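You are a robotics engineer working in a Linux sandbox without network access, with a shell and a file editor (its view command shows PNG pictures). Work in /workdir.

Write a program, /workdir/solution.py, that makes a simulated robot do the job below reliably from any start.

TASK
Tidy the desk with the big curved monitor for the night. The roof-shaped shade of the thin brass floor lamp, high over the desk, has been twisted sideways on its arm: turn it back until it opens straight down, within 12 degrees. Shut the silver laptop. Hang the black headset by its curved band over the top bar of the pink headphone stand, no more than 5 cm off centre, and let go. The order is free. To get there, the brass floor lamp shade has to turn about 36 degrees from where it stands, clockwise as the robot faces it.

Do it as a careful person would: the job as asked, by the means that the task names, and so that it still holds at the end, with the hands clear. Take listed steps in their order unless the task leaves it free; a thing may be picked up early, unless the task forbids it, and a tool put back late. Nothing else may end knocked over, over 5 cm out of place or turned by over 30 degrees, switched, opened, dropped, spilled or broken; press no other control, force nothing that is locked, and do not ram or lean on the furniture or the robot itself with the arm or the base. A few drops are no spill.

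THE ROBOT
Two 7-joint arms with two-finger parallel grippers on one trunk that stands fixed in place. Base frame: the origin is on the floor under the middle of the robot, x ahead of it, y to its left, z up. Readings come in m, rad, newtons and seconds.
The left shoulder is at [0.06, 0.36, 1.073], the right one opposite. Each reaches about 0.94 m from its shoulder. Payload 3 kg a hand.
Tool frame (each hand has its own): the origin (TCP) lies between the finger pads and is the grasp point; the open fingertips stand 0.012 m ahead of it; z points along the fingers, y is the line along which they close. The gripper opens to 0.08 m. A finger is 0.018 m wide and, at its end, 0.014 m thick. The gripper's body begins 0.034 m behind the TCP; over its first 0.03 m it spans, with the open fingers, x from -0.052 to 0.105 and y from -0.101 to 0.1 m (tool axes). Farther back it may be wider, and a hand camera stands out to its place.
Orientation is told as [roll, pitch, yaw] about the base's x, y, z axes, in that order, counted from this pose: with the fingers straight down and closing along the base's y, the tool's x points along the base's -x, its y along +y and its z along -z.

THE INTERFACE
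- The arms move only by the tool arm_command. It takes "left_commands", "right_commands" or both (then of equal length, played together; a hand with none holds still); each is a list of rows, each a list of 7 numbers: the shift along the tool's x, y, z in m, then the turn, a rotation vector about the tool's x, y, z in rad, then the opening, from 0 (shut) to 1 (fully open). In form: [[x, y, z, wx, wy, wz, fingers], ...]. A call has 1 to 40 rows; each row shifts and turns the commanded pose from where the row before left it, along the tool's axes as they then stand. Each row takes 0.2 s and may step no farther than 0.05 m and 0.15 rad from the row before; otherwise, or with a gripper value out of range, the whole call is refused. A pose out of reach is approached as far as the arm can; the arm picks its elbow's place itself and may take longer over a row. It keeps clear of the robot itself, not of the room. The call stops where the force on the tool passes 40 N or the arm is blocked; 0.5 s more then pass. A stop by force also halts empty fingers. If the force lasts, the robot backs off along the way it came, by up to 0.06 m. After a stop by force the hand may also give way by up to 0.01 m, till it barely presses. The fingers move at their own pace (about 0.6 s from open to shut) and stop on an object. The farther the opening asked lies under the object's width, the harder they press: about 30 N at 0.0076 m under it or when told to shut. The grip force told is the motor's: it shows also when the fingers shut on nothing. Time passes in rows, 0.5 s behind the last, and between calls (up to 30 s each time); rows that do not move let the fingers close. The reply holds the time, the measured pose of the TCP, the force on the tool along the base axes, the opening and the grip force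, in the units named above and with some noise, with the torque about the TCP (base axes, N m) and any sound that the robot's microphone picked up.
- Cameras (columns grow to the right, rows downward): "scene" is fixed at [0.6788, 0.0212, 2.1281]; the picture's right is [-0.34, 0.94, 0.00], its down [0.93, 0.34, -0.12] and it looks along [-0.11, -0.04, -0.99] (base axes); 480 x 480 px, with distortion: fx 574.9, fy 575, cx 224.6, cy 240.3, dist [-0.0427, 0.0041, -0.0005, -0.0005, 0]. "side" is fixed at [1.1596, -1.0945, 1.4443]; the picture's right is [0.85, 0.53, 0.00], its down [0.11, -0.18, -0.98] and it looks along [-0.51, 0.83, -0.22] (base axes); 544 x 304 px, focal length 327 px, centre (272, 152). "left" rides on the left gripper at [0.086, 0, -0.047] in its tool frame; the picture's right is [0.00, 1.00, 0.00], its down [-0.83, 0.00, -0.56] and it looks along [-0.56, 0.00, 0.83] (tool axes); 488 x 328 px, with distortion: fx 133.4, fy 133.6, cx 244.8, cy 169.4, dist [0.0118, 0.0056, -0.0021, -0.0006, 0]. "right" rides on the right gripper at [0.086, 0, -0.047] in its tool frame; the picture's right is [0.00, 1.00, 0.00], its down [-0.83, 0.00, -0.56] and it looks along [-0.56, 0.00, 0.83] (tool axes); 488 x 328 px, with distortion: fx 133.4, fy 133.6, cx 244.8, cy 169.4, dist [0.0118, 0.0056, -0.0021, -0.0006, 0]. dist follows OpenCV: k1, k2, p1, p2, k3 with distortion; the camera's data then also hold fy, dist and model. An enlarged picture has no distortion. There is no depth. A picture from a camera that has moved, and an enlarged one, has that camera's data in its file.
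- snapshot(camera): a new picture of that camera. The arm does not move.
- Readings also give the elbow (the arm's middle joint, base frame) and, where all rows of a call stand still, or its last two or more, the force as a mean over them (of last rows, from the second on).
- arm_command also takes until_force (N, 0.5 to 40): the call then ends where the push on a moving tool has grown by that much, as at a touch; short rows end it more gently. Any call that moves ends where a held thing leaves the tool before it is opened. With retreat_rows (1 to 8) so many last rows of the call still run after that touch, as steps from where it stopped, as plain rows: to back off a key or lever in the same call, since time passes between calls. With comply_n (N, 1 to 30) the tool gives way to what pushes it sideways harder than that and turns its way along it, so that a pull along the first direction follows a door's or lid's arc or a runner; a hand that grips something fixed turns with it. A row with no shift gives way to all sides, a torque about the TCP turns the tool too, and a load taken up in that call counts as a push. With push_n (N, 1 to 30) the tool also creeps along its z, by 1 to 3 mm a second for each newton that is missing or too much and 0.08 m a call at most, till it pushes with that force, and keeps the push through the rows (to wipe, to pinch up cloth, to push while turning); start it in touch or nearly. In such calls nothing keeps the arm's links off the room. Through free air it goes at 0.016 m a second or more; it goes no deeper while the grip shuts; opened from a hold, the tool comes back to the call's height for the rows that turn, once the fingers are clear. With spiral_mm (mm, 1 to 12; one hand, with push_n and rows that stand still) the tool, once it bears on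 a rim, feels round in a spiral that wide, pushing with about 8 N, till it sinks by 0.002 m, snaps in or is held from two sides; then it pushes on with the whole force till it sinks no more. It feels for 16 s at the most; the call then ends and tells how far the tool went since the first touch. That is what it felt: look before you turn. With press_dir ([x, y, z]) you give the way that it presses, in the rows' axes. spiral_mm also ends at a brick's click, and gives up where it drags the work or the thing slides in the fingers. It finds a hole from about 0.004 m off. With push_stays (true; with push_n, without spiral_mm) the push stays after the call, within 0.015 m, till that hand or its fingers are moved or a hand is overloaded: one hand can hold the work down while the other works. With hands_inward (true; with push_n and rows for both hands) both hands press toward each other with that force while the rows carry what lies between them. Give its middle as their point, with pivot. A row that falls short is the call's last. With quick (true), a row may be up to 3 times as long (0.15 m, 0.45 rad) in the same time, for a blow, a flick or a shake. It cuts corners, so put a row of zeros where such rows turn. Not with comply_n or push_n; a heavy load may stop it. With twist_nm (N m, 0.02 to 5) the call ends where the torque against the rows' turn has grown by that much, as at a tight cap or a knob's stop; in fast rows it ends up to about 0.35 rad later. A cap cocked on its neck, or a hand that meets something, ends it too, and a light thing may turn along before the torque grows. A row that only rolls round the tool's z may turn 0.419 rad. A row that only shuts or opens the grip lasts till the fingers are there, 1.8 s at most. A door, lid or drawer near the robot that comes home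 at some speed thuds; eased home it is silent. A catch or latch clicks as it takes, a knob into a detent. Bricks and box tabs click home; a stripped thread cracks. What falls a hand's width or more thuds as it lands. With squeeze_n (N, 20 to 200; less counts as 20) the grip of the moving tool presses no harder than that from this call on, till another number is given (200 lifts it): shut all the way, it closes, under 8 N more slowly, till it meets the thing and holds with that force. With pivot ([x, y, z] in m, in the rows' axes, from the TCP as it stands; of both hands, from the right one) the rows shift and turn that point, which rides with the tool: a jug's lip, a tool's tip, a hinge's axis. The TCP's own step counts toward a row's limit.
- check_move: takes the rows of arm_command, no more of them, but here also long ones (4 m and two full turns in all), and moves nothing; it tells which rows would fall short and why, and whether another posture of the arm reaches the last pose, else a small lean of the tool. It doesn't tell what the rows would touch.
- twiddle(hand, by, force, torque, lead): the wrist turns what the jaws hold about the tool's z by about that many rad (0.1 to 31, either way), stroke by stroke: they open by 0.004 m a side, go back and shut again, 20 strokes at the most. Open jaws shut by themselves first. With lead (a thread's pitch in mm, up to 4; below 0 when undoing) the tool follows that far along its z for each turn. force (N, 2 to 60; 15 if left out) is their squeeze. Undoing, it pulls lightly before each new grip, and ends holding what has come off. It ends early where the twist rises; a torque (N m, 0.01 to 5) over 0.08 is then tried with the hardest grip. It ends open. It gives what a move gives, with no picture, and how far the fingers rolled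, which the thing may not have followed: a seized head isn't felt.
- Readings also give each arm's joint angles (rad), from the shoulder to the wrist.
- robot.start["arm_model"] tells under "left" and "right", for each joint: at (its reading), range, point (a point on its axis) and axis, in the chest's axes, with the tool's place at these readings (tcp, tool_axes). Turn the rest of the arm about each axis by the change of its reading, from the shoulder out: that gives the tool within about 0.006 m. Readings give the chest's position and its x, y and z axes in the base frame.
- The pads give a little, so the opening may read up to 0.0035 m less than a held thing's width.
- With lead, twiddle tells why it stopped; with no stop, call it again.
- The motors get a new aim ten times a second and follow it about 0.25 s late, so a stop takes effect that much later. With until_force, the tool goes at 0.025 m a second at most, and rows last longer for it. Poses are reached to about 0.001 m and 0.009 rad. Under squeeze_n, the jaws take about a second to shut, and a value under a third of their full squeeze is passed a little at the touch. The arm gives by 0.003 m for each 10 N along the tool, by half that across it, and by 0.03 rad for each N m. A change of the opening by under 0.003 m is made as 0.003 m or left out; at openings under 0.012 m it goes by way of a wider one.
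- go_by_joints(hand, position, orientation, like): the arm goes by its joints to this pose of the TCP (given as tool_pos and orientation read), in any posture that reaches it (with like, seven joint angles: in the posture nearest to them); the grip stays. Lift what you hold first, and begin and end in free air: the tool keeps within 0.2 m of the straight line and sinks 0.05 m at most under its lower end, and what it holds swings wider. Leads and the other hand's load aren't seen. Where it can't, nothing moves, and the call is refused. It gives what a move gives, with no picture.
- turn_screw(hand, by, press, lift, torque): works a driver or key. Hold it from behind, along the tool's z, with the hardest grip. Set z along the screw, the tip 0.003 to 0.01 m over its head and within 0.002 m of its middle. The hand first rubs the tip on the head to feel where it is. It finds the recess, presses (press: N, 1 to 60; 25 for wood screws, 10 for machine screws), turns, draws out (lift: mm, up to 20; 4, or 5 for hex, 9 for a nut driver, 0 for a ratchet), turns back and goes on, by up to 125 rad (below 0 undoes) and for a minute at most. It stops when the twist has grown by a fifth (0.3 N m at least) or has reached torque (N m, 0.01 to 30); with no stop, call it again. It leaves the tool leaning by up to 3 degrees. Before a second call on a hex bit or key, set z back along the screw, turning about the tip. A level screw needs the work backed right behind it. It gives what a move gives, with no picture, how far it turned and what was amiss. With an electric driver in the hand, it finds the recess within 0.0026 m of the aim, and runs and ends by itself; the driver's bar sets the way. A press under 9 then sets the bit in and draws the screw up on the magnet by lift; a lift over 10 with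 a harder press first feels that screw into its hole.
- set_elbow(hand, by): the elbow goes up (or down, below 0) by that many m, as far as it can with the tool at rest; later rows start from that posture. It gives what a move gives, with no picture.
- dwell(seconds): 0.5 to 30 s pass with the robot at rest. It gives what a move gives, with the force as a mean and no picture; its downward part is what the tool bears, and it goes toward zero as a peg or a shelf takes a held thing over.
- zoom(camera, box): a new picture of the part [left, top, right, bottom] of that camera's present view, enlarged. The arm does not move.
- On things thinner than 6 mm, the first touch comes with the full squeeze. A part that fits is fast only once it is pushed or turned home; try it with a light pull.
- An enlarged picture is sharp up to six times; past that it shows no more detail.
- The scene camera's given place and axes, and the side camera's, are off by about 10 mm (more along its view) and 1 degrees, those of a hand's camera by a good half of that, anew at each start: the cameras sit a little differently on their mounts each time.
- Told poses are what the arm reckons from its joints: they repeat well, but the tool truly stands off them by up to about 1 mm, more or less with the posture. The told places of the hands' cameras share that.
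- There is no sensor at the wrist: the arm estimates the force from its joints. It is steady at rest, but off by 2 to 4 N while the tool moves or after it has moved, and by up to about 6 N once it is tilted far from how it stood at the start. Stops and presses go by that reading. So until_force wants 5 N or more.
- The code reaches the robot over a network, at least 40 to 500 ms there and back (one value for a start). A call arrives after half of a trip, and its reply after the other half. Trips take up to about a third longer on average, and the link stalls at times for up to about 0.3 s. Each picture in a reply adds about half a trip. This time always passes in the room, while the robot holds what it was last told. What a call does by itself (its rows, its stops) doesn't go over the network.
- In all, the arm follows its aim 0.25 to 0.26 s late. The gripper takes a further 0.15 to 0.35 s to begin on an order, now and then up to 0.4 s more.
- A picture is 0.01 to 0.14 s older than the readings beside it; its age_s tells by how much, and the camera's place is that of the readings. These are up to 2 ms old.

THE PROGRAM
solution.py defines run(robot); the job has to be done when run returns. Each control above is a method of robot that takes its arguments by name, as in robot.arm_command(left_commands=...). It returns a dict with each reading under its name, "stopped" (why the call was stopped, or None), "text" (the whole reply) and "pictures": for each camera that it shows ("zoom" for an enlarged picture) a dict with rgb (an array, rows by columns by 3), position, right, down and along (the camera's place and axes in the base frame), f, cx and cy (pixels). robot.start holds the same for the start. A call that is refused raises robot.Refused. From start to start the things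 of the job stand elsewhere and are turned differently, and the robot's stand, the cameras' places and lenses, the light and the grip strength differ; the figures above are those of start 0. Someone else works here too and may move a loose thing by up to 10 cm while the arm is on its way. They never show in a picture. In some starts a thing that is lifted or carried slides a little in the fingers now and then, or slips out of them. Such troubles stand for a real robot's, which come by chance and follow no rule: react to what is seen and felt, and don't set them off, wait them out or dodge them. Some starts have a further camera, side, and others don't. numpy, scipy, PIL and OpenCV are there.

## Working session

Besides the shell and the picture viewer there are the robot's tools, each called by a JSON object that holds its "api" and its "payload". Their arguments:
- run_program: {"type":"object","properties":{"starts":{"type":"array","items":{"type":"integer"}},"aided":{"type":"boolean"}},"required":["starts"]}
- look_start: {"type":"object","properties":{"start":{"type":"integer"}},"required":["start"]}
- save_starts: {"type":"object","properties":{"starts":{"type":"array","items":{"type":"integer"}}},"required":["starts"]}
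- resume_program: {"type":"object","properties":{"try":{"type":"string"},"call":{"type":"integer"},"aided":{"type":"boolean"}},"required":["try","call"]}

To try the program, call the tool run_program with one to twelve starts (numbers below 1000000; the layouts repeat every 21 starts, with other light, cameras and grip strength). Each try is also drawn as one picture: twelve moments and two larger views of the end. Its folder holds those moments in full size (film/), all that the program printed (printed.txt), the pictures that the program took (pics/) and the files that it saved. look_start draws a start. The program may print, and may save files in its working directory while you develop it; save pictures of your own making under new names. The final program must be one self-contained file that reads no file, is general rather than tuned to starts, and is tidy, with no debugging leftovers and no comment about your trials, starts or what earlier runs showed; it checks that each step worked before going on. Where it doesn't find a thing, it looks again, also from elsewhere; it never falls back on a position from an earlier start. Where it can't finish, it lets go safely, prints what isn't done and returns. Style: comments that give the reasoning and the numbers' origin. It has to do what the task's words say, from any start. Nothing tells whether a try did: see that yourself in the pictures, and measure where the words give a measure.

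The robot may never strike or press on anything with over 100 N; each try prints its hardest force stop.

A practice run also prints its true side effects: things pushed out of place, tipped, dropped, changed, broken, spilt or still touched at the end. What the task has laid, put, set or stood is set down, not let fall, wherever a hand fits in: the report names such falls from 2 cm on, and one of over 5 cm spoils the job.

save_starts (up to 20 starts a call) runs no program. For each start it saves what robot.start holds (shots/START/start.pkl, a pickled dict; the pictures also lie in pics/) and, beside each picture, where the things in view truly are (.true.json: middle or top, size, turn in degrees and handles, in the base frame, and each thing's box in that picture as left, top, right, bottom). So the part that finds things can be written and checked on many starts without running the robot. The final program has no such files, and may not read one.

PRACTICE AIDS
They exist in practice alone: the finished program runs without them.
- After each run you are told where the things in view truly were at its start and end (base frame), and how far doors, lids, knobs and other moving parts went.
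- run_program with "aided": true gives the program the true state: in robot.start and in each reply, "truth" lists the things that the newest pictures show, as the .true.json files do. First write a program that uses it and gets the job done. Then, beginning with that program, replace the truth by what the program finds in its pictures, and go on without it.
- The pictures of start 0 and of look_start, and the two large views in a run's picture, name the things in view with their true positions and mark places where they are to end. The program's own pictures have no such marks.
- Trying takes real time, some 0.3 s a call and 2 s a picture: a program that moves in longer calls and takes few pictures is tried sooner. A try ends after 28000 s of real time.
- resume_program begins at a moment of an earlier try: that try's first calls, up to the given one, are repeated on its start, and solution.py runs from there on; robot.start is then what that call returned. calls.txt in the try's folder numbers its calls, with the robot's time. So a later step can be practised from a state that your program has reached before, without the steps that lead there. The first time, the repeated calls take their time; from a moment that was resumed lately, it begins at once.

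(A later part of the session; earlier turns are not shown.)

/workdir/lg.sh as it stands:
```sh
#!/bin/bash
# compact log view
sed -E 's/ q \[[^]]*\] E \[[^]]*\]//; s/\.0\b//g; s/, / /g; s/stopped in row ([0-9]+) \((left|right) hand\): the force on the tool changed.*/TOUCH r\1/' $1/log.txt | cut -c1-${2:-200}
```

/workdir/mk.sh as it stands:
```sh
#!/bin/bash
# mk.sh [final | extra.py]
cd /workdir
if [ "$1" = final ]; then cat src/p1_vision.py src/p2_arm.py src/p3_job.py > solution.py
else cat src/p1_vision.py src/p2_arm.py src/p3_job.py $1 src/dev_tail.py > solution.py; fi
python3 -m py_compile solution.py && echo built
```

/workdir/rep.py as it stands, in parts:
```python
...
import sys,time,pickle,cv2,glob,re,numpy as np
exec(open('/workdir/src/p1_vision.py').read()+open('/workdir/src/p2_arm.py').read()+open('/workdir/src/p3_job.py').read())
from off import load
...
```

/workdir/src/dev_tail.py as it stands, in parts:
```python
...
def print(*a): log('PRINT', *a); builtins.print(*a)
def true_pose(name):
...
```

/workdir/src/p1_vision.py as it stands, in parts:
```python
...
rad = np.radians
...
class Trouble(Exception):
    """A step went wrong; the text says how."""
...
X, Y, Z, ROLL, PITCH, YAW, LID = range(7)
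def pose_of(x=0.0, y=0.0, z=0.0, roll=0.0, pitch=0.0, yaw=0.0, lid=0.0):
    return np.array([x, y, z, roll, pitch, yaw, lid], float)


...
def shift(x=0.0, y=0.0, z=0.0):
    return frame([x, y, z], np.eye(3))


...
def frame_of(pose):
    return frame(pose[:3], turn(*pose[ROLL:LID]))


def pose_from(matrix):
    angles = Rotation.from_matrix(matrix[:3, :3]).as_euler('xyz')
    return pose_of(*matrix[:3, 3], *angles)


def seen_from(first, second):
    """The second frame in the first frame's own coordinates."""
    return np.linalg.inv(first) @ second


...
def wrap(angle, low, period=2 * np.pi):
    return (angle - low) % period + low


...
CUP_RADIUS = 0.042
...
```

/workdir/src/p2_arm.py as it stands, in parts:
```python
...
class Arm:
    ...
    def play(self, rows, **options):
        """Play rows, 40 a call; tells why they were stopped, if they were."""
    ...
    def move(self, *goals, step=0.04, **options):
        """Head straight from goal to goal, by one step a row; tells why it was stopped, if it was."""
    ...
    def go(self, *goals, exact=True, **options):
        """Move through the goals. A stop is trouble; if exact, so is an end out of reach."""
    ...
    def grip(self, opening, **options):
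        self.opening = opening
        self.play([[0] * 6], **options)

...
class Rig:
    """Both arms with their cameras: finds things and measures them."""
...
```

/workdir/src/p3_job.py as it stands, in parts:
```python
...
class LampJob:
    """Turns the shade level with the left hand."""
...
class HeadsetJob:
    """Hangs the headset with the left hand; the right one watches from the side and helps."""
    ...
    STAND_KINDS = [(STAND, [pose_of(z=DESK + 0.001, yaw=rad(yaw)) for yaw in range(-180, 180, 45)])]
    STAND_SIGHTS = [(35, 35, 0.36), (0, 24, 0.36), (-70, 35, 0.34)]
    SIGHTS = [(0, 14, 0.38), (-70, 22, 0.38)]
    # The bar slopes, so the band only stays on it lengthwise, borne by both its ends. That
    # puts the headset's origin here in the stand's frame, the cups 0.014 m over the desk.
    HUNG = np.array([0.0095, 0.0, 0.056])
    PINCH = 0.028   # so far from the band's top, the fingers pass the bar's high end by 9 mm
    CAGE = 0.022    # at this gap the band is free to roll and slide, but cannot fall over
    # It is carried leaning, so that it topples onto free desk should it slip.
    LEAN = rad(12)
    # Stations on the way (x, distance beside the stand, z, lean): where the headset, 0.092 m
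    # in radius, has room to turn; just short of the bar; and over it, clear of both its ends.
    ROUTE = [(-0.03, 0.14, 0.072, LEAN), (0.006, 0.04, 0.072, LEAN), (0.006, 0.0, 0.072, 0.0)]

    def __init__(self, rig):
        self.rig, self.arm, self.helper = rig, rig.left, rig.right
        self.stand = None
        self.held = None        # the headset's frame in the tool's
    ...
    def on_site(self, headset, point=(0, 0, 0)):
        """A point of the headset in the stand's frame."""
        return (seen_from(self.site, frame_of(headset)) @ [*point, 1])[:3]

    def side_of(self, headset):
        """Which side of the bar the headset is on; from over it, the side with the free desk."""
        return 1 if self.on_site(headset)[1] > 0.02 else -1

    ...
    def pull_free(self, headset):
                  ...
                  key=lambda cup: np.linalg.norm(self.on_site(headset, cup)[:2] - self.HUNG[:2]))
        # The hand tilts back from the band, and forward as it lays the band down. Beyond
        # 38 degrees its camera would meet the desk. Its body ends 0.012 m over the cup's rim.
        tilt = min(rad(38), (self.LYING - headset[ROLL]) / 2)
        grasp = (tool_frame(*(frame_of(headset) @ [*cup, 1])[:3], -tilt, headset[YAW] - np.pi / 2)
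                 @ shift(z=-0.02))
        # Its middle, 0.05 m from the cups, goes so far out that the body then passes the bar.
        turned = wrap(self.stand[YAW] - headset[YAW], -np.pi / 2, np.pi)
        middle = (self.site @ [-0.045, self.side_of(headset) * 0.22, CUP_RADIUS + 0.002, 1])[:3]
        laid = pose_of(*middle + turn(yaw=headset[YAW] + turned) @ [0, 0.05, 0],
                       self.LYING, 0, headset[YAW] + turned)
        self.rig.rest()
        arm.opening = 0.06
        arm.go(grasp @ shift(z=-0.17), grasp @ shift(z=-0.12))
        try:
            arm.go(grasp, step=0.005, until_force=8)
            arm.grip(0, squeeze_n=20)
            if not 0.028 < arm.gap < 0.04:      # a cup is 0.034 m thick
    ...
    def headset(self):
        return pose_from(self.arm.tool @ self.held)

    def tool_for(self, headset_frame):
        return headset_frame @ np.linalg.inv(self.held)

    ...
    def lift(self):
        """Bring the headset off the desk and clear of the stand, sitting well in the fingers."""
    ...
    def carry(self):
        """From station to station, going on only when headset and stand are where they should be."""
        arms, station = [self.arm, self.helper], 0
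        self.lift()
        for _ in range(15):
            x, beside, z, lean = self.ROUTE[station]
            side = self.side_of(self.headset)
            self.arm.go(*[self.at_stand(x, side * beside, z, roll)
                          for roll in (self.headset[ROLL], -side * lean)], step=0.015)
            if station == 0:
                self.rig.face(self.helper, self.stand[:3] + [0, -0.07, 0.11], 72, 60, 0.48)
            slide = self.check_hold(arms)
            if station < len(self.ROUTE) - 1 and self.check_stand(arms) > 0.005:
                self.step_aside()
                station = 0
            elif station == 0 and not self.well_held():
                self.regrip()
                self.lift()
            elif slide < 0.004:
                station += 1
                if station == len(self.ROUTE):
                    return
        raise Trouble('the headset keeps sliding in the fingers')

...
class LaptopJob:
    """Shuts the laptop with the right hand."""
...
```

```bash
cd /workdir && ./lg.sh runs/016_start32 175 | awk '/FIT LOOSE_HEADSET/{f=1} /SEARCH LAPTOP/{f=0} f' | grep -v -E 'SEARCH STAND|1\.3[45]|CONFIRM STAND|1\.0[5-9]' | head -150
```

```text
FIT LOOSE_HEADSET [19 21] [0.89 0.78] err [0.2 0 -3.1 100.2 1 -3.6 0] ('tilt' 101) moved [-0.4 -0.5 3.9 -0.8 0.3 -0.6 0] mounts [1.1 -3.5 0.9 5 -3.9 -1.6 0 0 0 0 0 0]
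  #23 R 18 {} t 228.4 [0.3725 0.0312 0.8968] [0 -2 90] F [0.1 1.7 0.7] gap 0.06  
  #24 R 24 {'until_force': 8} t 234 [0.3725 0.0379 0.7764] [-0 -2 90] F [0.4 1.3 1] gap 0.06  
  #25 R 1 {'squeeze_n': 20} t 236.6 [0.3725 0.0378 0.7764] [-0 -2 90] F [0.5 1.4 1] gap 0.034  
    truth headset [0.437 0.088 0.753] -> [0.432 -0.05 0.757] -94 104
  #26 R 32 {'until_force': 15} t 243.8 [0.3672 -0.0976 0.7854] [1 2 89] F [0.4 2.1 -1.3] gap 0.034  
    truth headset [0.432 -0.05 0.757] -> [0.43 -0.047 0.748] -90 104
  #27 R 1 {} t 245.3 [0.3672 -0.0975 0.7855] [1 2 89] F [0.5 1.8 0.8] gap 0.05  
  #28 R 8 {} t 247.7 [0.3702 -0.0922 0.9359] [1 2 89] F [-0.7 1.2 -1.3] gap 0.05  
FIT STAND [33 35 37] [0.98 0.95 0.87] err [-0 0.2 -0.2 0.1 -0.1 -0.5 0]  moved [3.2 -1.1 -0.4 0.1 -0.2 -1.8 0] mounts [1.1 -3.3 1.4 4.5 -3.9 -1 0 0 0 0 0 0]
SEARCH HEADSET [39 40] [0.22 0.39] err [-5.5 -34.6 64.7 -3.4 0.2 -15.3 0] ('tilt' 104) pose [425.5 -78.7 761.8 -3.4 0.2 164.7 0] 3.4s
SEARCH LOOSE_HEADSET [39 40] [0.91 0.94] err [-1.7 0.1 -7.3 104.9 0.4 1.6 0] ('tilt' 104) pose [429.6 -96.1 753.8 104.9 0.4 181.6 0] 22.6s
    SHORT 0.0047 0.012
FIT LOOSE_HEADSET [42 44] [0.88 0.89] err [0.1 -0.5 -2.4 103.7 0.3 0.1 0] ('tilt' 104) moved [0.5 -1 3.8 -1.2 -0.2 -1.5 0] mounts [1 -3.6 1.3 5.3 -4.1 -0.7 0 0 0 0 0 0]
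  #45 L 9 {} t 301.1 [0.4303 0.0341 0.9698] [0 0 -0] F [0 -1.1 1] gap 0.0356  
CONFIRM HEADSET [46] [0.91] err [-0.8 -0.4 -2.2 -103.7 -0.4 0.3 0] ('tilt' 104) pose [429.4 -97 757.8 -103.7 -0.4 0.3 0] 0.1s
  #47 L 3 {} t 303 [0.4287 0.0341 0.928] [-0 -0 -0] F [-0.5 -0.5 2.5] gap 0.0356  
CONFIRM HEADSET [48] [0.92] err [-0.5 -0.5 -1.7 -103.7 -0.4 0.3 0] ('tilt' 104) pose [429.7 -97.1 758.4 -103.7 -0.4 0.3 0] 0.1s
  #49 L 40 {'until_force': 8} t 312.3 [0.429 0.0335 0.7719] [0 0 0] F [-0.6 -0.7 1.9] gap 0.0356  
  #50 L 12 {'until_force': 8} t 315.4 [0.4284 0.0334 0.7331] [0 0 0] F [0.1 -0.1 2] gap 0.0356 TOUCH r12
  #51 L 1 {} t 316.4 [0.4286 0.0332 0.734] [0 0 0] F [0.1 0 0.5] gap 0.0356  
  #52 L 1 {'squeeze_n': 20} t 318.6 [0.4287 0.0333 0.734] [0 0 0] F [0.6 0.2 0.4] gap 0.0168  
    truth headset [0.429 -0.048 0.748] -> [0.429 -0.081 0.824] 89 26
  #53 L 19 {} t 323.2 [0.4285 -0.0444 0.9051] [-0 -0 -0] F [-0.3 1.6 -2.9] gap 0.016  
CONFIRM LOOSE_HEADSET [54] [0.8] err [-0.5 1.4 -1.4 -25.2 -0.4 0.2 0] ('tilt' 26) pose [428.5 -101.3 776.4 -25.2 -0.4 -0.8 0] 0.4s
  #55 L 1 {} t 325.2 [0.4296 -0.0436 0.9053] [-0 -0 -0] F [-0.6 0.8 -2.8] gap 0.016  
    truth headset [0.43 -0.08 0.824] -> [0.43 -0.08 0.806] 89 25
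  #56 L 11 {'until_force': 6} t 328.2 [0.4294 -0.0452 0.8871] [-0 0 -0] F [0.5 1.3 -0.8] gap 0.016 TOUCH r11
  #57 L 1 {} t 329.9 [0.4294 -0.0451 0.8871] [-0 0 -0] F [0.4 1.2 1.4] gap 0.022  
CONFIRM LOOSE_HEADSET [58] [0.88] err [-0.3 1.1 -1.5 -23.2 -0.3 -0.1 0] ('tilt' 24) pose [429.6 -101 757.7 -23.2 -0.3 -1.1 0] 0.1s
    truth headset [0.43 -0.082 0.806] -> [0.429 -0.117 0.813] 89 1
  #59 L 20 {} t 335.2 [0.4562 -0.1184 0.8843] [0 0 -1] F [-1.2 -0.6 0.6] gap 0.022  
CONFIRM LOOSE_HEADSET [60] [0.91] err [-0.2 1.5 -3.3 -1.1 -0.7 -0.6 0] ('tilt' 1) pose [429.4 -116.5 758.7 -1.1 -0.7 -1.6 0] 0.2s
  #61 L 1 {} t 337 [0.4561 -0.1152 0.8864] [-0 -0 -2] F [-0.1 -1.1 -1] gap 0.022  
  #62 L 1 {'squeeze_n': 200} t 338.4 [0.4568 -0.1147 0.8864] [-0 -0 -2] F [-0.3 -1.6 -1] gap 0.016  
CONFIRM LOOSE_HEADSET [63] [0.84] err [-0.2 0.5 -4 -1.5 -0.3 -0.7 0] ('tilt' 1) pose [429.1 -116.9 758.1 -1.5 -0.3 -1.7 0] 0.3s
    truth headset [0.429 -0.116 0.813] -> [0.428 -0.139 0.828] 88 12
  #64 L 8 {} t 341.6 [0.4548 -0.1545 0.8995] [13 -0 -2] F [-0.8 -0.8 -3.2] gap 0.016  
CONFIRM LOOSE_HEADSET [65] [0.88] err [-0.2 2 -2.9 12.2 0.3 0.3 0] ('tilt' 12) pose [427.9 -126.3 775.2 12.2 0.3 -1.7 0] 0.3s
    truth headset [0.428 -0.139 0.828] -> [0.441 0.06 0.798] 90 46
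  #66 L 12 {} t 345.1 [0.4757 0.0005 0.9163] [13 -0 -1] F [0.1 0.3 0.2] gap 0 stopped in row 11 (left hand): the held thing left the tool; the commanded pose is now the 
    truth headset [0.441 0.06 0.798] -> [0.432 0.11 0.753] -82 101
    truth headphone stand [0.478 0.17 0.812] -> [0.482 0.178 0.812] -89 1
  #67 L 1 {} t 346.5 [0.4758 0.0008 0.9163] [13 -0 -1] F [0.4 0.4 1] gap 0.016  
  #68 L 3 {} t 347.9 [0.4756 -0.0117 0.9691] [13 -0 -1] F [-0.1 -0.5 0] gap 0.016  
PRINT Hanging the headset: the left hand was stopped: stopped in row 11 (left hand): the held thing left the tool; the commanded pose is now the measured one
FIT STAND [73 75 77] [0.92 0.91 0.82] err [-0.6 0.7 -0.6 0.1 -0.1 -0.7 0]  moved [3 -0.6 -0.8 0.1 -0 3.2 0] mounts [1.4 -3.4 1.3 5 -4.7 -0.5 0 0 0 0 0 0]
SEARCH HEADSET [79 80] [0.49 0.29] err [0.3 -46.7 59.5 -4.8 -0.2 -5 0] ('tilt' 101) pose [432.7 59 761.6 -4.8 -0.2 3 0] 3.5s
SEARCH LOOSE_HEADSET [79 80] [0.82 1.  ] err [-1.4 -0.1 -7.3 101.7 1.1 -2.5 0] ('tilt' 101) pose [435.2 60.2 756.1 101.7 1.1 185.6 0] 23.5s
FIT LOOSE_HEADSET [82 84] [0.88 0.82] err [-0.5 -0.7 -3.2 100.6 1 -4 0] ('tilt' 101) moved [-0.3 -0.9 3.1 -1.1 -0 -1.5 0] mounts [1.3 -3.5 1.2 5.7 -5.1 -0.5 0 0 0 0 0 0]
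  #86 R 18 {} t 405.8 [0.369 0.0512 0.8968] [0 -1 94] F [0.1 1.6 1] gap 0.06  
  #87 R 24 {'until_force': 8} t 411.4 [0.3712 0.0542 0.7766] [0 -1 94] F [0 0.3 -0.3] gap 0.06  
  #88 R 1 {'squeeze_n': 20} t 414.1 [0.3712 0.0541 0.7767] [0 -1 94] F [0.1 0.2 -0.4] gap 0.034  
    truth headset [0.432 0.11 0.753] -> [0.439 -0.04 0.754] -94 104
  #89 R 32 {'until_force': 15} t 421.3 [0.3753 -0.0898 0.7827] [1 1 90] F [-0.9 1.7 -2] gap 0.034  
    truth headset [0.439 -0.04 0.754] -> [0.439 -0.04 0.748] -89 104
  #90 R 1 {} t 422.7 [0.3752 -0.0897 0.7832] [1 1 90] F [-0.8 1.5 0.5] gap 0.05  
  #91 R 8 {} t 425.1 [0.3777 -0.086 0.9335] [1 1 90] F [-1.5 1.5 -0.4] gap 0.05  
FIT STAND [96 98 100] [0.97 0.99 0.88] err [-0.1 -0.1 -0.2 0 -0.2 -0.1 0]  moved [3.1 5 -0.4 -0 -0.1 5.2 0] mounts [1.5 -3.4 1.5 5 -4.8 -1.1 0 0 0 0 0 0]
SEARCH HEADSET [102 103] [0.19 0.41] err [-6.3 -38.9 64.4 -7 0.2 -16.8 0] ('tilt' 104) pose [434.6 -73 761.8 -7 0.2 164.2 0] 3.4s
SEARCH LOOSE_HEADSET [102 103] [0.88 0.91] err [-1.9 1.3 -6 104.6 -0 0.6 0] ('tilt' 104) pose [438.5 -88 754.8 104.6 -0 181.7 0] 22.6s
FIT LOOSE_HEADSET [105 107] [0.87 0.89] err [-0.1 -0.1 -2.5 103.7 0.3 -0.2 0] ('tilt' 104) moved [1 -1.6 2.7 -0.9 0.3 -0.8 0] mounts [1.4 -3.5 1.4 5.5 -5.2 -0.9 0 0 0 0 0 0]
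  #108 L 9 {} t 478.3 [0.4381 0.0415 0.9694] [0 0 1] F [-0.7 -0.6 1.9] gap 0.0356  
CONFIRM HEADSET [109] [0.92] err [-1 -0 -2.3 -103.8 -0.4 0 0] ('tilt' 104) pose [438.8 -89.6 757.9 -103.8 -0.4 1 0] 0.1s
  #110 L 3 {} t 480.2 [0.4365 0.0413 0.9278] [0 0 0] F [-0.2 -0.4 1.8] gap 0.0356  
CONFIRM HEADSET [111] [0.91] err [-0.9 0.1 -2 -103.8 -0.4 0 0] ('tilt' 104) pose [438.9 -89.4 758.2 -103.8 -0.4 1 0] 0.1s
  #112 L 40 {'until_force': 8} t 489.6 [0.4371 0.0414 0.7718] [-0 -0 1] F [0.9 1 1.6] gap 0.0356  
  #113 L 12 {'until_force': 8} t 492.8 [0.4372 0.0417 0.7329] [-0 -0 1] F [-0.6 1 1.5] gap 0.0356 TOUCH r12
  #114 L 1 {} t 493.7 [0.4378 0.0407 0.734] [-0 -0 1] F [-0.2 1.2 0.4] gap 0.0356  
  #115 L 1 {'squeeze_n': 20} t 496 [0.4378 0.0408 0.7339] [-0 -0 1] F [-0.2 1 0.3] gap 0.0168  
    truth headset [0.439 -0.041 0.748] -> [0.438 -0.065 0.821] 91 20
  #116 L 19 {} t 501.1 [0.4379 -0.0367 0.9048] [0 0 1] F [-0.5 1.7 -0.7] gap 0.016  
CONFIRM LOOSE_HEADSET [117] [0.74] err [0.1 1.6 -1.7 -19.9 -0.3 -0 0] ('tilt' 20) pose [438.6 -81.8 771.4 -19.9 -0.3 1 0] 0.4s
  #118 L 1 {} t 503 [0.4385 -0.0375 0.9055] [0 0 1] F [-1 1.9 -0.2] gap 0.016  
    truth headset [0.438 -0.066 0.822] -> [0.439 -0.065 0.807] 90 21
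  #119 L 9 {'until_force': 6} t 505.8 [0.4389 -0.0357 0.8904] [-0 0 1] F [0.8 0.4 0] gap 0.016 TOUCH r9
  #120 L 1 {} t 507.6 [0.4381 -0.0363 0.8905] [0 1 1] F [1.3 1.2 2.5] gap 0.022  
CONFIRM LOOSE_HEADSET [121] [0.84] err [0.4 0.9 -1.7 -21.2 0 -0.6 0] ('tilt' 21) pose [438.5 -81.6 757.7 -21.2 0 0.4 0] 0.1s
    truth headset [0.438 -0.064 0.807] -> [0.438 -0.096 0.813] 90 1
  #122 L 20 {} t 512.9 [0.4669 -0.0964 0.8851] [-0 -0 0] F [-0.3 0.7 0.4] gap 0.022  
CONFIRM LOOSE_HEADSET [123] [0.95] err [-0 1.1 -3.2 -1.4 -0.2 0 0] ('tilt' 1) pose [438.2 -96.2 758.8 -1.4 -0.2 0 0] 0.3s
  #124 L 1 {} t 514.5 [0.4656 -0.0937 0.8864] [0 -0 -0] F [0.5 -1.2 -0.2] gap 0.022  
  #125 L 1 {'squeeze_n': 200} t 515.7 [0.4657 -0.0936 0.8862] [0 0 -0] F [0.7 -0.7 0.2] gap 0.016  
CONFIRM LOOSE_HEADSET [126] [0.9] err [-0.3 1 -4 -1.3 -0.9 0.1 0] ('tilt' 1) pose [438.5 -96.2 758.1 -1.3 -0.9 0.1 0] 0.3s
    truth headset [0.438 -0.096 0.813] -> [0.438 -0.118 0.827] 90 12
  #127 L 8 {} t 518.8 [0.4654 -0.1325 0.8989] [13 -0 -0] F [0.8 -0.8 -0.8] gap 0.016  
CONFIRM LOOSE_HEADSET [128] [0.95] err [-0.1 1.7 -2.9 11.9 -0.3 0 0] ('tilt' 12) pose [438.2 -105.8 774.2 11.9 -0.3 0 0] 0.3s
    truth headset [0.438 -0.118 0.827] -> [0.457 0.026 0.847] 91 12
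  #129 L 11 {} t 522.5 [0.4847 0.0114 0.918] [14 1 1] F [0.7 -1.9 -1.4] gap 0.016  
CONFIRM LOOSE_HEADSET [131 132] [0.95 0.81] err [-0.6 1.5 -2.2 12.3 0.2 -0.1 0] ('tilt' 12) pose [456.1 38.4 794 12.3 0.2 0.9 0] 0.7s
    truth headset [0.457 0.026 0.846] -> [0.492 0.128 0.845] 91 12
  #135 L 9 {} t 530.7 [0.519 0.1143 0.9168] [13 0 1] F [-0.6 -3.6 -2.8] gap 0.016  
CONFIRM LOOSE_HEADSET [136 137] [0.92 0.88] err [-1 2.1 -3.9 11.6 -0.1 -0.1 0] ('tilt' 12) pose [490.9 140.4 791.2 11.6 -0.1 0.9 0] 0.6s
    truth headset [0.492 0.128 0.845] -> [0.492 0.179 0.847] 91 0
  #140 L 7 {} t 535.4 [0.5186 0.1802 0.9198] [1 0 -0] F [-0.6 -2.8 -1.8] gap 0.016  
CONFIRM LOOSE_HEADSET [141 142] [0.89 0.91] err [-1 1.3 -4.1 0 -0.1 -0.7 0] ('tilt' 0) pose [491.1 180.3 791.9 0 -0.1 0.3 0] 0.6s
    truth headset [0.492 0.179 0.847] -> [0.494 0.18 0.838] 91 0
  #143 L 2 {} t 538 [0.5216 0.1807 0.9115] [1 0 -0] F [-0.9 -1.2 -0.4] gap 0.016  
    truth headset [0.494 0.18 0.838] -> [0.494 0.18 0.829] 91 0
  #144 L 7 {'until_force': 6} t 540.3 [0.5217 0.1804 0.902] [1 0 -0] F [-0.6 -0.1 -0.5] gap 0.016 TOUCH r7
  #145 L 1 {} t 541.7 [0.5219 0.18 0.9017] [1 0 -0] F [-0.4 -0.1 1.4] gap 0.022  
  #146 L 1 {} t 543.3 [0.5219 0.18 0.9017] [1 0 -0] F [-0.2 0.1 1.3] gap 0.05  
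  #147 L 4 {} t 544.9 [0.5218 0.1806 0.9718] [1 0 0] F [0.7 0.6 -0.9] gap 0.05  
  #149 L 5 {} t 549.7 [0.4789 0.181 1.1313] [0 10 0] F [-0.7 -1.4 -2.5] gap 0.05  
  #151 L 9 {} t 552.7 [0.4748 0.2343 1.1265] [-0 2 -71] F [-0.1 -1 0.7] gap 0.05  
FIT LOOSE_HEADSET [150 152] [0.81 0.86] err [-0.5 -0.6 -3 0.2 -2 -0.7 0] ('tilt' 2) moved [-0.7 -1.9 -0.1 0.1 -1.9 0 0] mounts [0.8 -3.9 1.2 4.6 -3.9 -1.8 0 0 0 0 0 0]
FIT LOOSE_HEADSET [211 213] [0.8  0.87] err [-0.7 -0.2 -2.5 0.2 -2.1 -0.5 0] ('tilt' 2) moved [-0 0.5 0.4 0.1 -0.1 0.2 0] mounts [-0.2 -4.1 0.8 4.3 -0.6 -4.3 0.1 -0.4 -8.3 -2.
PRINT Done.
```

View /workdir/runs/016_start32/film.png

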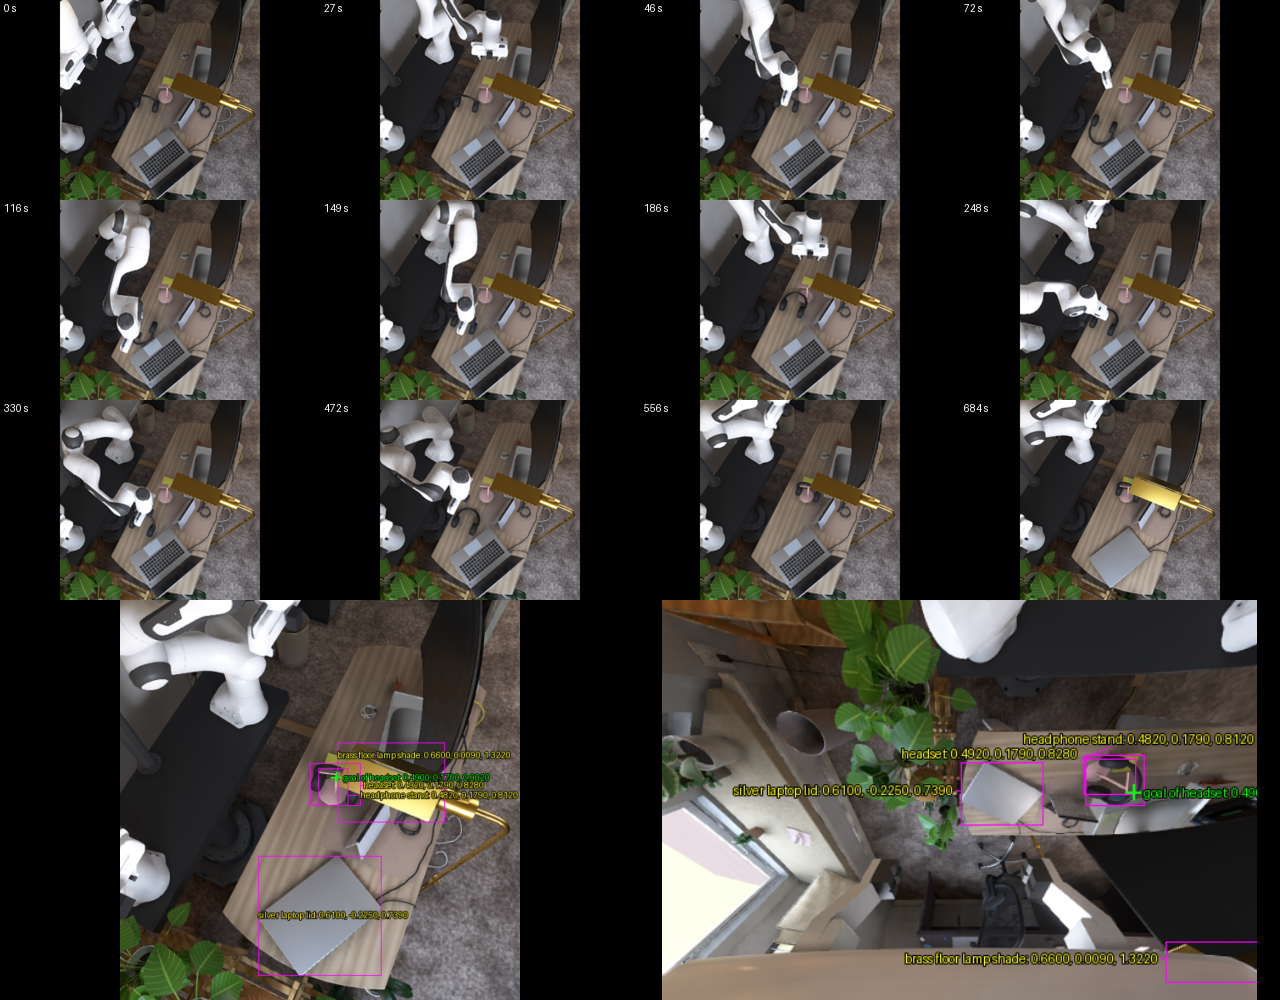

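```bash
cd /workdir && cat > e9.tpl <<'E'


def run(robot):
    rig = Rig(robot); arm = rig.left; arm.opening = 0
    LEAN, WAY, STEP = @ARGS@
    h = true_pose('headset'); h[YAW] = wrap(h[YAW], rad(-135), np.pi)
    held = seen_from(arm.tool, frame_of(h))
    def T():
        t = _T['headset']; builtins.print('T', t['centre'], t.get('yaw'), t.get('tilt'), 'tool', arm.tool[:3, 3], 'gap', arm.gap)
    def tool(p): return frame_of(p) @ np.linalg.inv(held)
    T()
    h[ROLL] = rad(LEAN)
    builtins.print(arm.move(tool(h), step=0.01)); T()
    for k in range(4):
        s = arm.move(tool(h + pose_of(*WAY) * (1 - k % 2)), step=STEP)
        builtins.print(k, (s or '')[:60]); T()
        if s: break
    for k in range(2): arm.play([[0] * 6] * 3); T()
E
cat > ex.sh <<'E'
#!/bin/bash
sed "s/@ARGS@/$2/" /workdir/$1 > /workdir/ex_tmp.py; /workdir/mk.sh ex_tmp.py
E
chmod +x ex.sh; ./ex.sh e9.tpl "12, (0, 0.14, 0.014), 0.005"
```

```text
built
```

{"api": "resume_program", "payload": {"try": "015_start32", "call": 81, "aided": true}}

```text
start 32: the program ran to its end; ended at 167 s after 7 calls; force stops 0; side effects: headset tipped; picture: runs/017_start32/film.png
truly, at the start (base frame, m): brass floor lamp shade middle [0.661, 0.017, 1.32], turned to -36.0 degrees (shut -40.0, open 40.0); silver laptop lid middle [0.735, -0.292, 0.844], turned to 104.1 degrees (shut 0.0, open 130.0); headset middle [0.389, 0.052, 0.813], turned 97.0 degrees; headphone stand middle [0.478, 0.17, 0.812], turned -90.0 degrees
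truly, at the end (base frame, m): brass floor lamp shade middle [0.661, 0.017, 1.32], turned to -36.0 degrees (shut -40.0, open 40.0); silver laptop lid middle [0.736, -0.292, 0.844], turned to 104.1 degrees (shut 0.0, open 130.0); headset middle [0.429, -0.14, 0.748], turned -93.0 degrees; headphone stand middle [0.478, 0.17, 0.812], turned -90.0 degrees; desk calendar middle [0.65, 0.09, 0.79], turned -100.0 degrees; silver laptop middle [0.61, -0.225, 0.726], turned -118.0 degrees; sticky note pad middle [0.45, 0.28, 0.724], turned -175.0 degrees; coiled charging lead middle [0.775, 0.175, 0.728], turned -92.0 degrees; silver laptop power button middle [0.624, -0.401, 0.733], slid to -0.0 (shut 0.0, open 0.002)
truly, parts that move: brass floor lamp shade turns from -40 (shut) to 40 (open) degrees: -36 at the start, -36 to -36 on the way, -36 at the end; silver laptop lid turns from 0 (shut) to 130 (open) degrees: 104.1 at the start, 104.1 to 104.1 on the way, 104.1 at the end; silver laptop power button slides from 0 (shut) to 2 (open) mm: -0 at the start, -0 to -0 on the way, -0 at the end; mist diffuser lid turns from 0 (shut) to 100 (open) degrees: -0 at the start, -0 to -0 on the way, -0 at the end
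T [0.434, -0.085, 0.829] 92.0 0 tool [ 0.4614 -0.0842  0.9017] gap 0.016
None
T [0.434, -0.095, 0.828] 92.0 12 tool [ 0.4616 -0.1094  0.8989] gap 0.016
0 stopped in row 19 (left hand): the held thing left the tool;
T [0.437, -0.059, 0.803] 93.0 35 tool [ 0.4626 -0.0223  0.9146] gap 0.0
T [0.429, -0.14, 0.748] -93.0 104 tool [ 0.4626 -0.0224  0.9147] gap 0.0
T [0.429, -0.14, 0.748] -93.0 104 tool [ 0.4626 -0.0224  0.9147] gap 0.0
```

```bash
cd /workdir && ./ex.sh e9.tpl "12, (0, 0.14, 0.014), 0.01"
```

```text
built
```

{"api": "resume_program", "payload": {"try": "015_start32", "call": 81, "aided": true}}

```text
start 32: the program ran to its end; ended at 166 s after 7 calls; force stops 0; side effects: headset tipped; picture: runs/018_start32/film.png
truly, at the start (base frame, m): brass floor lamp shade middle [0.661, 0.017, 1.32], turned to -36.0 degrees (shut -40.0, open 40.0); silver laptop lid middle [0.735, -0.292, 0.844], turned to 104.1 degrees (shut 0.0, open 130.0); headset middle [0.389, 0.052, 0.813], turned 97.0 degrees; headphone stand middle [0.478, 0.17, 0.812], turned -90.0 degrees
truly, at the end (base frame, m): brass floor lamp shade middle [0.661, 0.017, 1.32], turned to -36.0 degrees (shut -40.0, open 40.0); silver laptop lid middle [0.735, -0.292, 0.844], turned to 104.1 degrees (shut 0.0, open 130.0); headset middle [0.415, 0.122, 0.752], turned -85.0 degrees; headphone stand middle [0.48, 0.172, 0.812], turned -89.0 degrees; desk calendar middle [0.65, 0.09, 0.79], turned -100.0 degrees; sticky note pad middle [0.45, 0.28, 0.724], turned -175.0 degrees; silver laptop middle [0.61, -0.225, 0.726], turned -118.0 degrees; coiled charging lead middle [0.775, 0.175, 0.728], turned -92.0 degrees; sticky note pad middle [0.65, 0.35,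 0.726], turned 170.0 degrees; display lead middle [0.83, 0.216, 0.788]; desk mat middle [0.685, 0.352, 0.721], turned 180.0 degrees
truly, parts that move: brass floor lamp shade turns from -40 (shut) to 40 (open) degrees: -36 at the start, -36 to -36 on the way, -36 at the end; silver laptop lid turns from 0 (shut) to 130 (open) degrees: 104.1 at the start, 104.1 to 104.1 on the way, 104.1 at the end; silver laptop power button slides from 0 (shut) to 2 (open) mm: -0 at the start, -0 to -0 on the way, -0 at the end
T [0.434, -0.085, 0.829] 92.0 0 tool [ 0.4613 -0.0843  0.9018] gap 0.016
None
T [0.434, -0.095, 0.828] 92.0 12 tool [ 0.4624 -0.1092  0.8992] gap 0.016
0 stopped in row 13 (left hand): the held thing left the tool;
T [0.428, 0.066, 0.797] 94.0 46 tool [0.4631 0.0138 0.9138] gap 0.0
T [0.415, 0.122, 0.752] -85.0 101 tool [0.4631 0.0137 0.9139] gap 0.0
T [0.415, 0.122, 0.752] -85.0 101 tool [0.4631 0.0137 0.9139] gap 0.0
```

```bash
cd /workdir && ./ex.sh e9.tpl "20, (0, 0.14, 0.0), 0.01"
```

```text
built
```

{"api": "resume_program", "payload": {"try": "015_start32", "call": 81, "aided": true}}

```text
start 32: the program ran to its end; ended at 177 s after 10 calls; force stops 0; side effects: headset is still touched; picture: runs/019_start32/film.png
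truly, at the start (base frame, m): brass floor lamp shade middle [0.661, 0.017, 1.32], turned to -36.0 degrees (shut -40.0, open 40.0); silver laptop lid middle [0.735, -0.292, 0.844], turned to 104.1 degrees (shut 0.0, open 130.0); headset middle [0.389, 0.052, 0.813], turned 97.0 degrees; headphone stand middle [0.478, 0.17, 0.812], turned -90.0 degrees
truly, at the end (base frame, m): brass floor lamp shade middle [0.661, 0.017, 1.32], turned to -36.0 degrees (shut -40.0, open 40.0); silver laptop lid middle [0.735, -0.292, 0.844], turned to 104.1 degrees (shut 0.0, open 130.0); headset middle [0.431, -0.1, 0.809], turned 93.0 degrees; headphone stand middle [0.478, 0.17, 0.812], turned -90.0 degrees; silver laptop middle [0.61, -0.225, 0.726], turned -118.0 degrees; desk calendar middle [0.65, 0.09, 0.79], turned -100.0 degrees; silver laptop power button middle [0.624, -0.401, 0.733], slid to -0.0 (shut 0.0, open 0.002); sticky note pad middle [0.45, 0.28, 0.724], turned -175.0 degrees
truly, parts that move: brass floor lamp shade turns from -40 (shut) to 40 (open) degrees: -36 at the start, -36 to -36 on the way, -36 at the end; silver laptop lid turns from 0 (shut) to 130 (open) degrees: 104.1 at the start, 104.1 to 104.1 on the way, 104.1 at the end; silver laptop power button slides from 0 (shut) to 2 (open) mm: -0 at the start, -0 to -0 on the way, -0 at the end
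T [0.434, -0.085, 0.829] 92.0 0 tool [ 0.4613 -0.0843  0.9018] gap 0.016
None
T [0.434, -0.102, 0.826] 92.0 20 tool [ 0.4627 -0.1258  0.8945] gap 0.016
0 
T [0.434, 0.029, 0.812] 94.0 12 tool [0.4627 0.0118 0.897 ] gap 0.0156
1 
T [0.433, -0.1, 0.808] 94.0 18 tool [ 0.4632 -0.1251  0.8909] gap 0.0156
2 
T [0.433, 0.037, 0.81] 94.0 17 tool [0.4628 0.0132 0.8932] gap 0.0156
3 
T [0.432, -0.1, 0.809] 93.0 18 tool [ 0.4632 -0.1262  0.8952] gap 0.0152
T [0.431, -0.1, 0.809] 93.0 18 tool [ 0.4631 -0.1263  0.8954] gap 0.0152
T [0.431, -0.1, 0.809] 93.0 18 tool [ 0.4631 -0.1263  0.8954] gap 0.0152
```

```bash
cd /workdir && ./ex.sh e9.tpl "12, (0.04, 0.0, 0.014), 0.005" && sed -i 's/for k in range(4):/for k in range(12):/' solution.py
```

```text
built
```

{"api": "resume_program", "payload": {"try": "015_start32", "call": 37, "aided": true}}

```text
start 32: the program ran to its end; ended at 95 s after 18 calls; force stops 0; side effects: headset is still touched; picture: runs/020_start32/film.png
truly, at the start (base frame, m): brass floor lamp shade middle [0.661, 0.017, 1.32], turned to -36.0 degrees (shut -40.0, open 40.0); silver laptop lid middle [0.735, -0.292, 0.844], turned to 104.1 degrees (shut 0.0, open 130.0); headset middle [0.389, 0.052, 0.813], turned 97.0 degrees; headphone stand middle [0.478, 0.17, 0.812], turned -90.0 degrees
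truly, at the end (base frame, m): brass floor lamp shade middle [0.661, 0.017, 1.32], turned to -36.0 degrees (shut -40.0, open 40.0); silver laptop lid middle [0.735, -0.292, 0.844], turned to 104.1 degrees (shut 0.0, open 130.0); headset middle [0.391, 0.019, 0.828], turned 97.0 degrees; headphone stand middle [0.478, 0.17, 0.812], turned -90.0 degrees; desk calendar middle [0.65, 0.09, 0.79], turned -100.0 degrees; sticky note pad middle [0.45, 0.28, 0.724], turned -175.0 degrees; silver laptop middle [0.61, -0.225, 0.726], turned -118.0 degrees; coiled charging lead middle [0.775, 0.175, 0.728], turned -92.0 degrees; sticky note pad middle [0.65, 0.35, 0.726], turned 170.0 degrees
truly, parts that move: brass floor lamp shade turns from -40 (shut) to 40 (open) degrees: -36 at the start, -36 to -36 on the way, -36 at the end; silver laptop lid turns from 0 (shut) to 130 (open) degrees: 104.1 at the start, 104.1 to 104.1 on the way, 104.1 at the end
T [0.389, 0.029, 0.829] 97.0 1 tool [0.4168 0.0317 0.9031] gap 0.016
None
T [0.391, 0.02, 0.828] 97.0 12 tool [0.4205 0.0083 0.9008] gap 0.016
0 
T [0.43, 0.019, 0.841] 97.0 12 tool [0.4594 0.0079 0.9135] gap 0.016
1 
T [0.391, 0.019, 0.829] 97.0 12 tool [0.4194 0.0078 0.9018] gap 0.016
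2 
T [0.431, 0.019, 0.841] 97.0 12 tool [0.4598 0.008  0.914 ] gap 0.016
3 
T [0.391, 0.02, 0.828] 96.0 12 tool [0.4196 0.0083 0.9006] gap 0.016
4 
T [0.43, 0.019, 0.841] 97.0 12 tool [0.4593 0.0081 0.9141] gap 0.016
5 
T [0.391, 0.02, 0.827] 97.0 12 tool [0.4193 0.0085 0.9002] gap 0.016
6 
T [0.431, 0.02, 0.842] 97.0 12 tool [0.4602 0.008  0.915 ] gap 0.016
7 
T [0.391, 0.02, 0.828] 97.0 12 tool [0.4198 0.008  0.9008] gap 0.016
8 
T [0.431, 0.019, 0.841] 97.0 12 tool [0.4595 0.0075 0.9143] gap 0.016
9 
T [0.391, 0.02, 0.828] 97.0 12 tool [0.4197 0.0083 0.9007] gap 0.016
10 
T [0.432, 0.019, 0.841] 97.0 12 tool [0.4598 0.0075 0.9145] gap 0.016
11 
T [0.39, 0.019, 0.827] 96.0 12 tool [0.4198 0.0078 0.9003] gap 0.016
T [0.391, 0.019, 0.828] 97.0 12 tool [0.42   0.008  0.9006] gap 0.016
T [0.391, 0.019, 0.828] 97.0 12 tool [0.4199 0.008  0.9006] gap 0.016
```

```bash
cd /workdir && ./ex.sh e9.tpl "-12, (0.0, 0.05, 0.014), 0.005" && sed -i 's/for k in range(4):/for k in range(12):/' solution.py
```

```text
built
```

{"api": "resume_program", "payload": {"try": "015_start37", "call": 36, "aided": true}}

```text
start 37: the program ran to its end; ended at 87 s after 18 calls; force stops 0; side effects: headset is still touched; picture: runs/021_start37/film.png
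truly, at the start (base frame, m): brass floor lamp shade middle [0.661, 0.017, 1.32], turned to -36.0 degrees (shut -40.0, open 40.0); silver laptop lid middle [0.735, -0.292, 0.844], turned to 104.1 degrees (shut 0.0, open 130.0); headset middle [0.45, -0.01, 0.813], turned 180.0 degrees; headphone stand middle [0.478, 0.17, 0.812], turned -90.0 degrees
truly, at the end (base frame, m): brass floor lamp shade middle [0.661, 0.017, 1.32], turned to -36.0 degrees (shut -40.0, open 40.0); silver laptop lid middle [0.735, -0.292, 0.844], turned to 104.1 degrees (shut 0.0, open 130.0); headset middle [0.487, -0.009, 0.824], turned 180.0 degrees; headphone stand middle [0.478, 0.17, 0.812], turned -90.0 degrees; desk calendar middle [0.65, 0.09, 0.79], turned -100.0 degrees; silver laptop middle [0.61, -0.225, 0.726], turned -118.0 degrees; coiled charging lead middle [0.775, 0.175, 0.728], turned -92.0 degrees; sticky note pad middle [0.45, 0.28, 0.724], turned -175.0 degrees; display lead middle [0.83, 0.216, 0.788]; sticky note pad middle [0.65, 0.35, 0.726], turned 170.0 degrees
truly, parts that move: brass floor lamp shade turns from -40 (shut) to 40 (open) degrees: -36 at the start, -36 to -36 on the way, -36 at the end; silver laptop lid turns from 0 (shut) to 130 (open) degrees: 104.1 at the start, 104.1 to 104.1 on the way, 104.1 at the end; brass floor lamp switch turns from -12 (shut) to 12 (open) degrees: -12 at the start, -12 to -12 on the way, -12 at the end
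T [0.467, -0.01, 0.828] 180.0 10 tool [ 0.4798 -0.0392  0.9014] gap 0.0161
None
T [0.486, -0.01, 0.825] 180.0 32 tool [ 0.5255 -0.0389  0.8879] gap 0.0161
0 
T [0.486, 0.04, 0.838] -180.0 32 tool [0.5252 0.0106 0.9011] gap 0.0161
1 
T [0.486, -0.009, 0.825] -180.0 32 tool [ 0.5256 -0.0384  0.8878] gap 0.0161
2 
T [0.486, 0.039, 0.838] -180.0 32 tool [0.5254 0.0104 0.9016] gap 0.0161
3 
T [0.485, -0.009, 0.824] 180.0 32 tool [ 0.5249 -0.0387  0.887 ] gap 0.0161
4 
T [0.487, 0.04, 0.838] 179.0 32 tool [0.5256 0.0108 0.9015] gap 0.0161
5 
T [0.486, -0.01, 0.823] 180.0 32 tool [ 0.5254 -0.039   0.8867] gap 0.0161
6 
T [0.486, 0.039, 0.838] -180.0 31 tool [0.5254 0.0107 0.9013] gap 0.0161
7 
T [0.486, -0.01, 0.824] 180.0 32 tool [ 0.5254 -0.0388  0.8867] gap 0.0161
8 
T [0.486, 0.04, 0.838] 180.0 32 tool [0.5253 0.0108 0.9016] gap 0.0161
9 
T [0.486, -0.01, 0.823] 180.0 31 tool [ 0.5255 -0.0389  0.8866] gap 0.0161
10 
T [0.486, 0.039, 0.838] 180.0 31 tool [0.5253 0.0107 0.9017] gap 0.0161
11 
T [0.487, -0.009, 0.824] 180.0 31 tool [ 0.5254 -0.0387  0.8874] gap 0.0161
T [0.487, -0.009, 0.824] 180.0 31 tool [ 0.5255 -0.0386  0.8876] gap 0.0161
T [0.487, -0.009, 0.824] 180.0 31 tool [ 0.5255 -0.0386  0.8876] gap 0.0161
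```

```bash
cd /workdir && python3 - <<'E'
p='/workdir/src/p3_job.py'; s=open(p).read()
s=s.replace("for roll in (self.headset[ROLL], -side * lean)], step=0.015)","for roll in (self.headset[ROLL], -side * lean)], step=0.005)")
s=s.replace("    # It is carried leaning, so that it topples onto free desk should it slip.\n","    # It is carried leaning, and slowly, so that it tends to topple onto free desk should it slip.\n")
s=s.replace("""        middle = (self.site @ [-0.045, self.side_of(headset) * 0.22, CUP_RADIUS + 0.002, 1])[:3]
""","""        middle = (self.site @ [-0.045, self.side_of(headset) * 0.22, 0, 1])[:3]
        middle[Z] = min(headset[Z], self.STANDING) + 0.002
""")
open(p,'w').write(s)
E
cat > x_drop.py <<'E'


# practice only: let the headset fall somewhere on its route, then go on with the real program
import zlib
_carry, _state = HeadsetJob.carry, {}
def carry(self):
    if _state.get('done'): return _carry(self)
    _state['done'] = 1
    rng = np.random.default_rng(zlib.crc32(self.arm.lens['rgb'].tobytes()) + SALT)
    self.lift()
    a = self.headset
    b, c = [pose_from(self.site @ shift(x, -d, z)) for x, d, z, _ in self.ROUTE[:2]]
    t = rng.uniform(*RANGE)
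    p = a + (b - a) * t if t < 1 else b + (c - b) * (t - 1)
    toward = abs(p[YAW]) > rad(15) or rng.random() < TOWARD
    p[ROLL] = rad(rng.uniform(4, 16)) * (np.sign(a[ROLL]) if abs(p[YAW]) > rad(15) else -1 if toward else 1)
    if t > 1: self.arm.go(self.tool_for(frame_of(b)), step=0.02)
    self.arm.go(self.tool_for(frame_of(p)), step=0.02)
    self.arm.grip(0.07); self.arm.play([[0] * 6] * 6)
    h = _T['headset']
    raise Trouble('PRACTICE DROP t=%.2f at %s yaw %.0f roll %.0f -> %s tilt %s' % (t, self.on_site(p).round(3), np.degrees(p[YAW]), np.degrees(p[ROLL]), h['centre'], h['tilt']))
HeadsetJob.carry = carry
LaptopJob.do = LampJob.do = lambda self: None
SALT, RANGE, TOWARD = 0, (0, 2.2), 0.75
E
./mk.sh x_drop.py
```

```text
built
```

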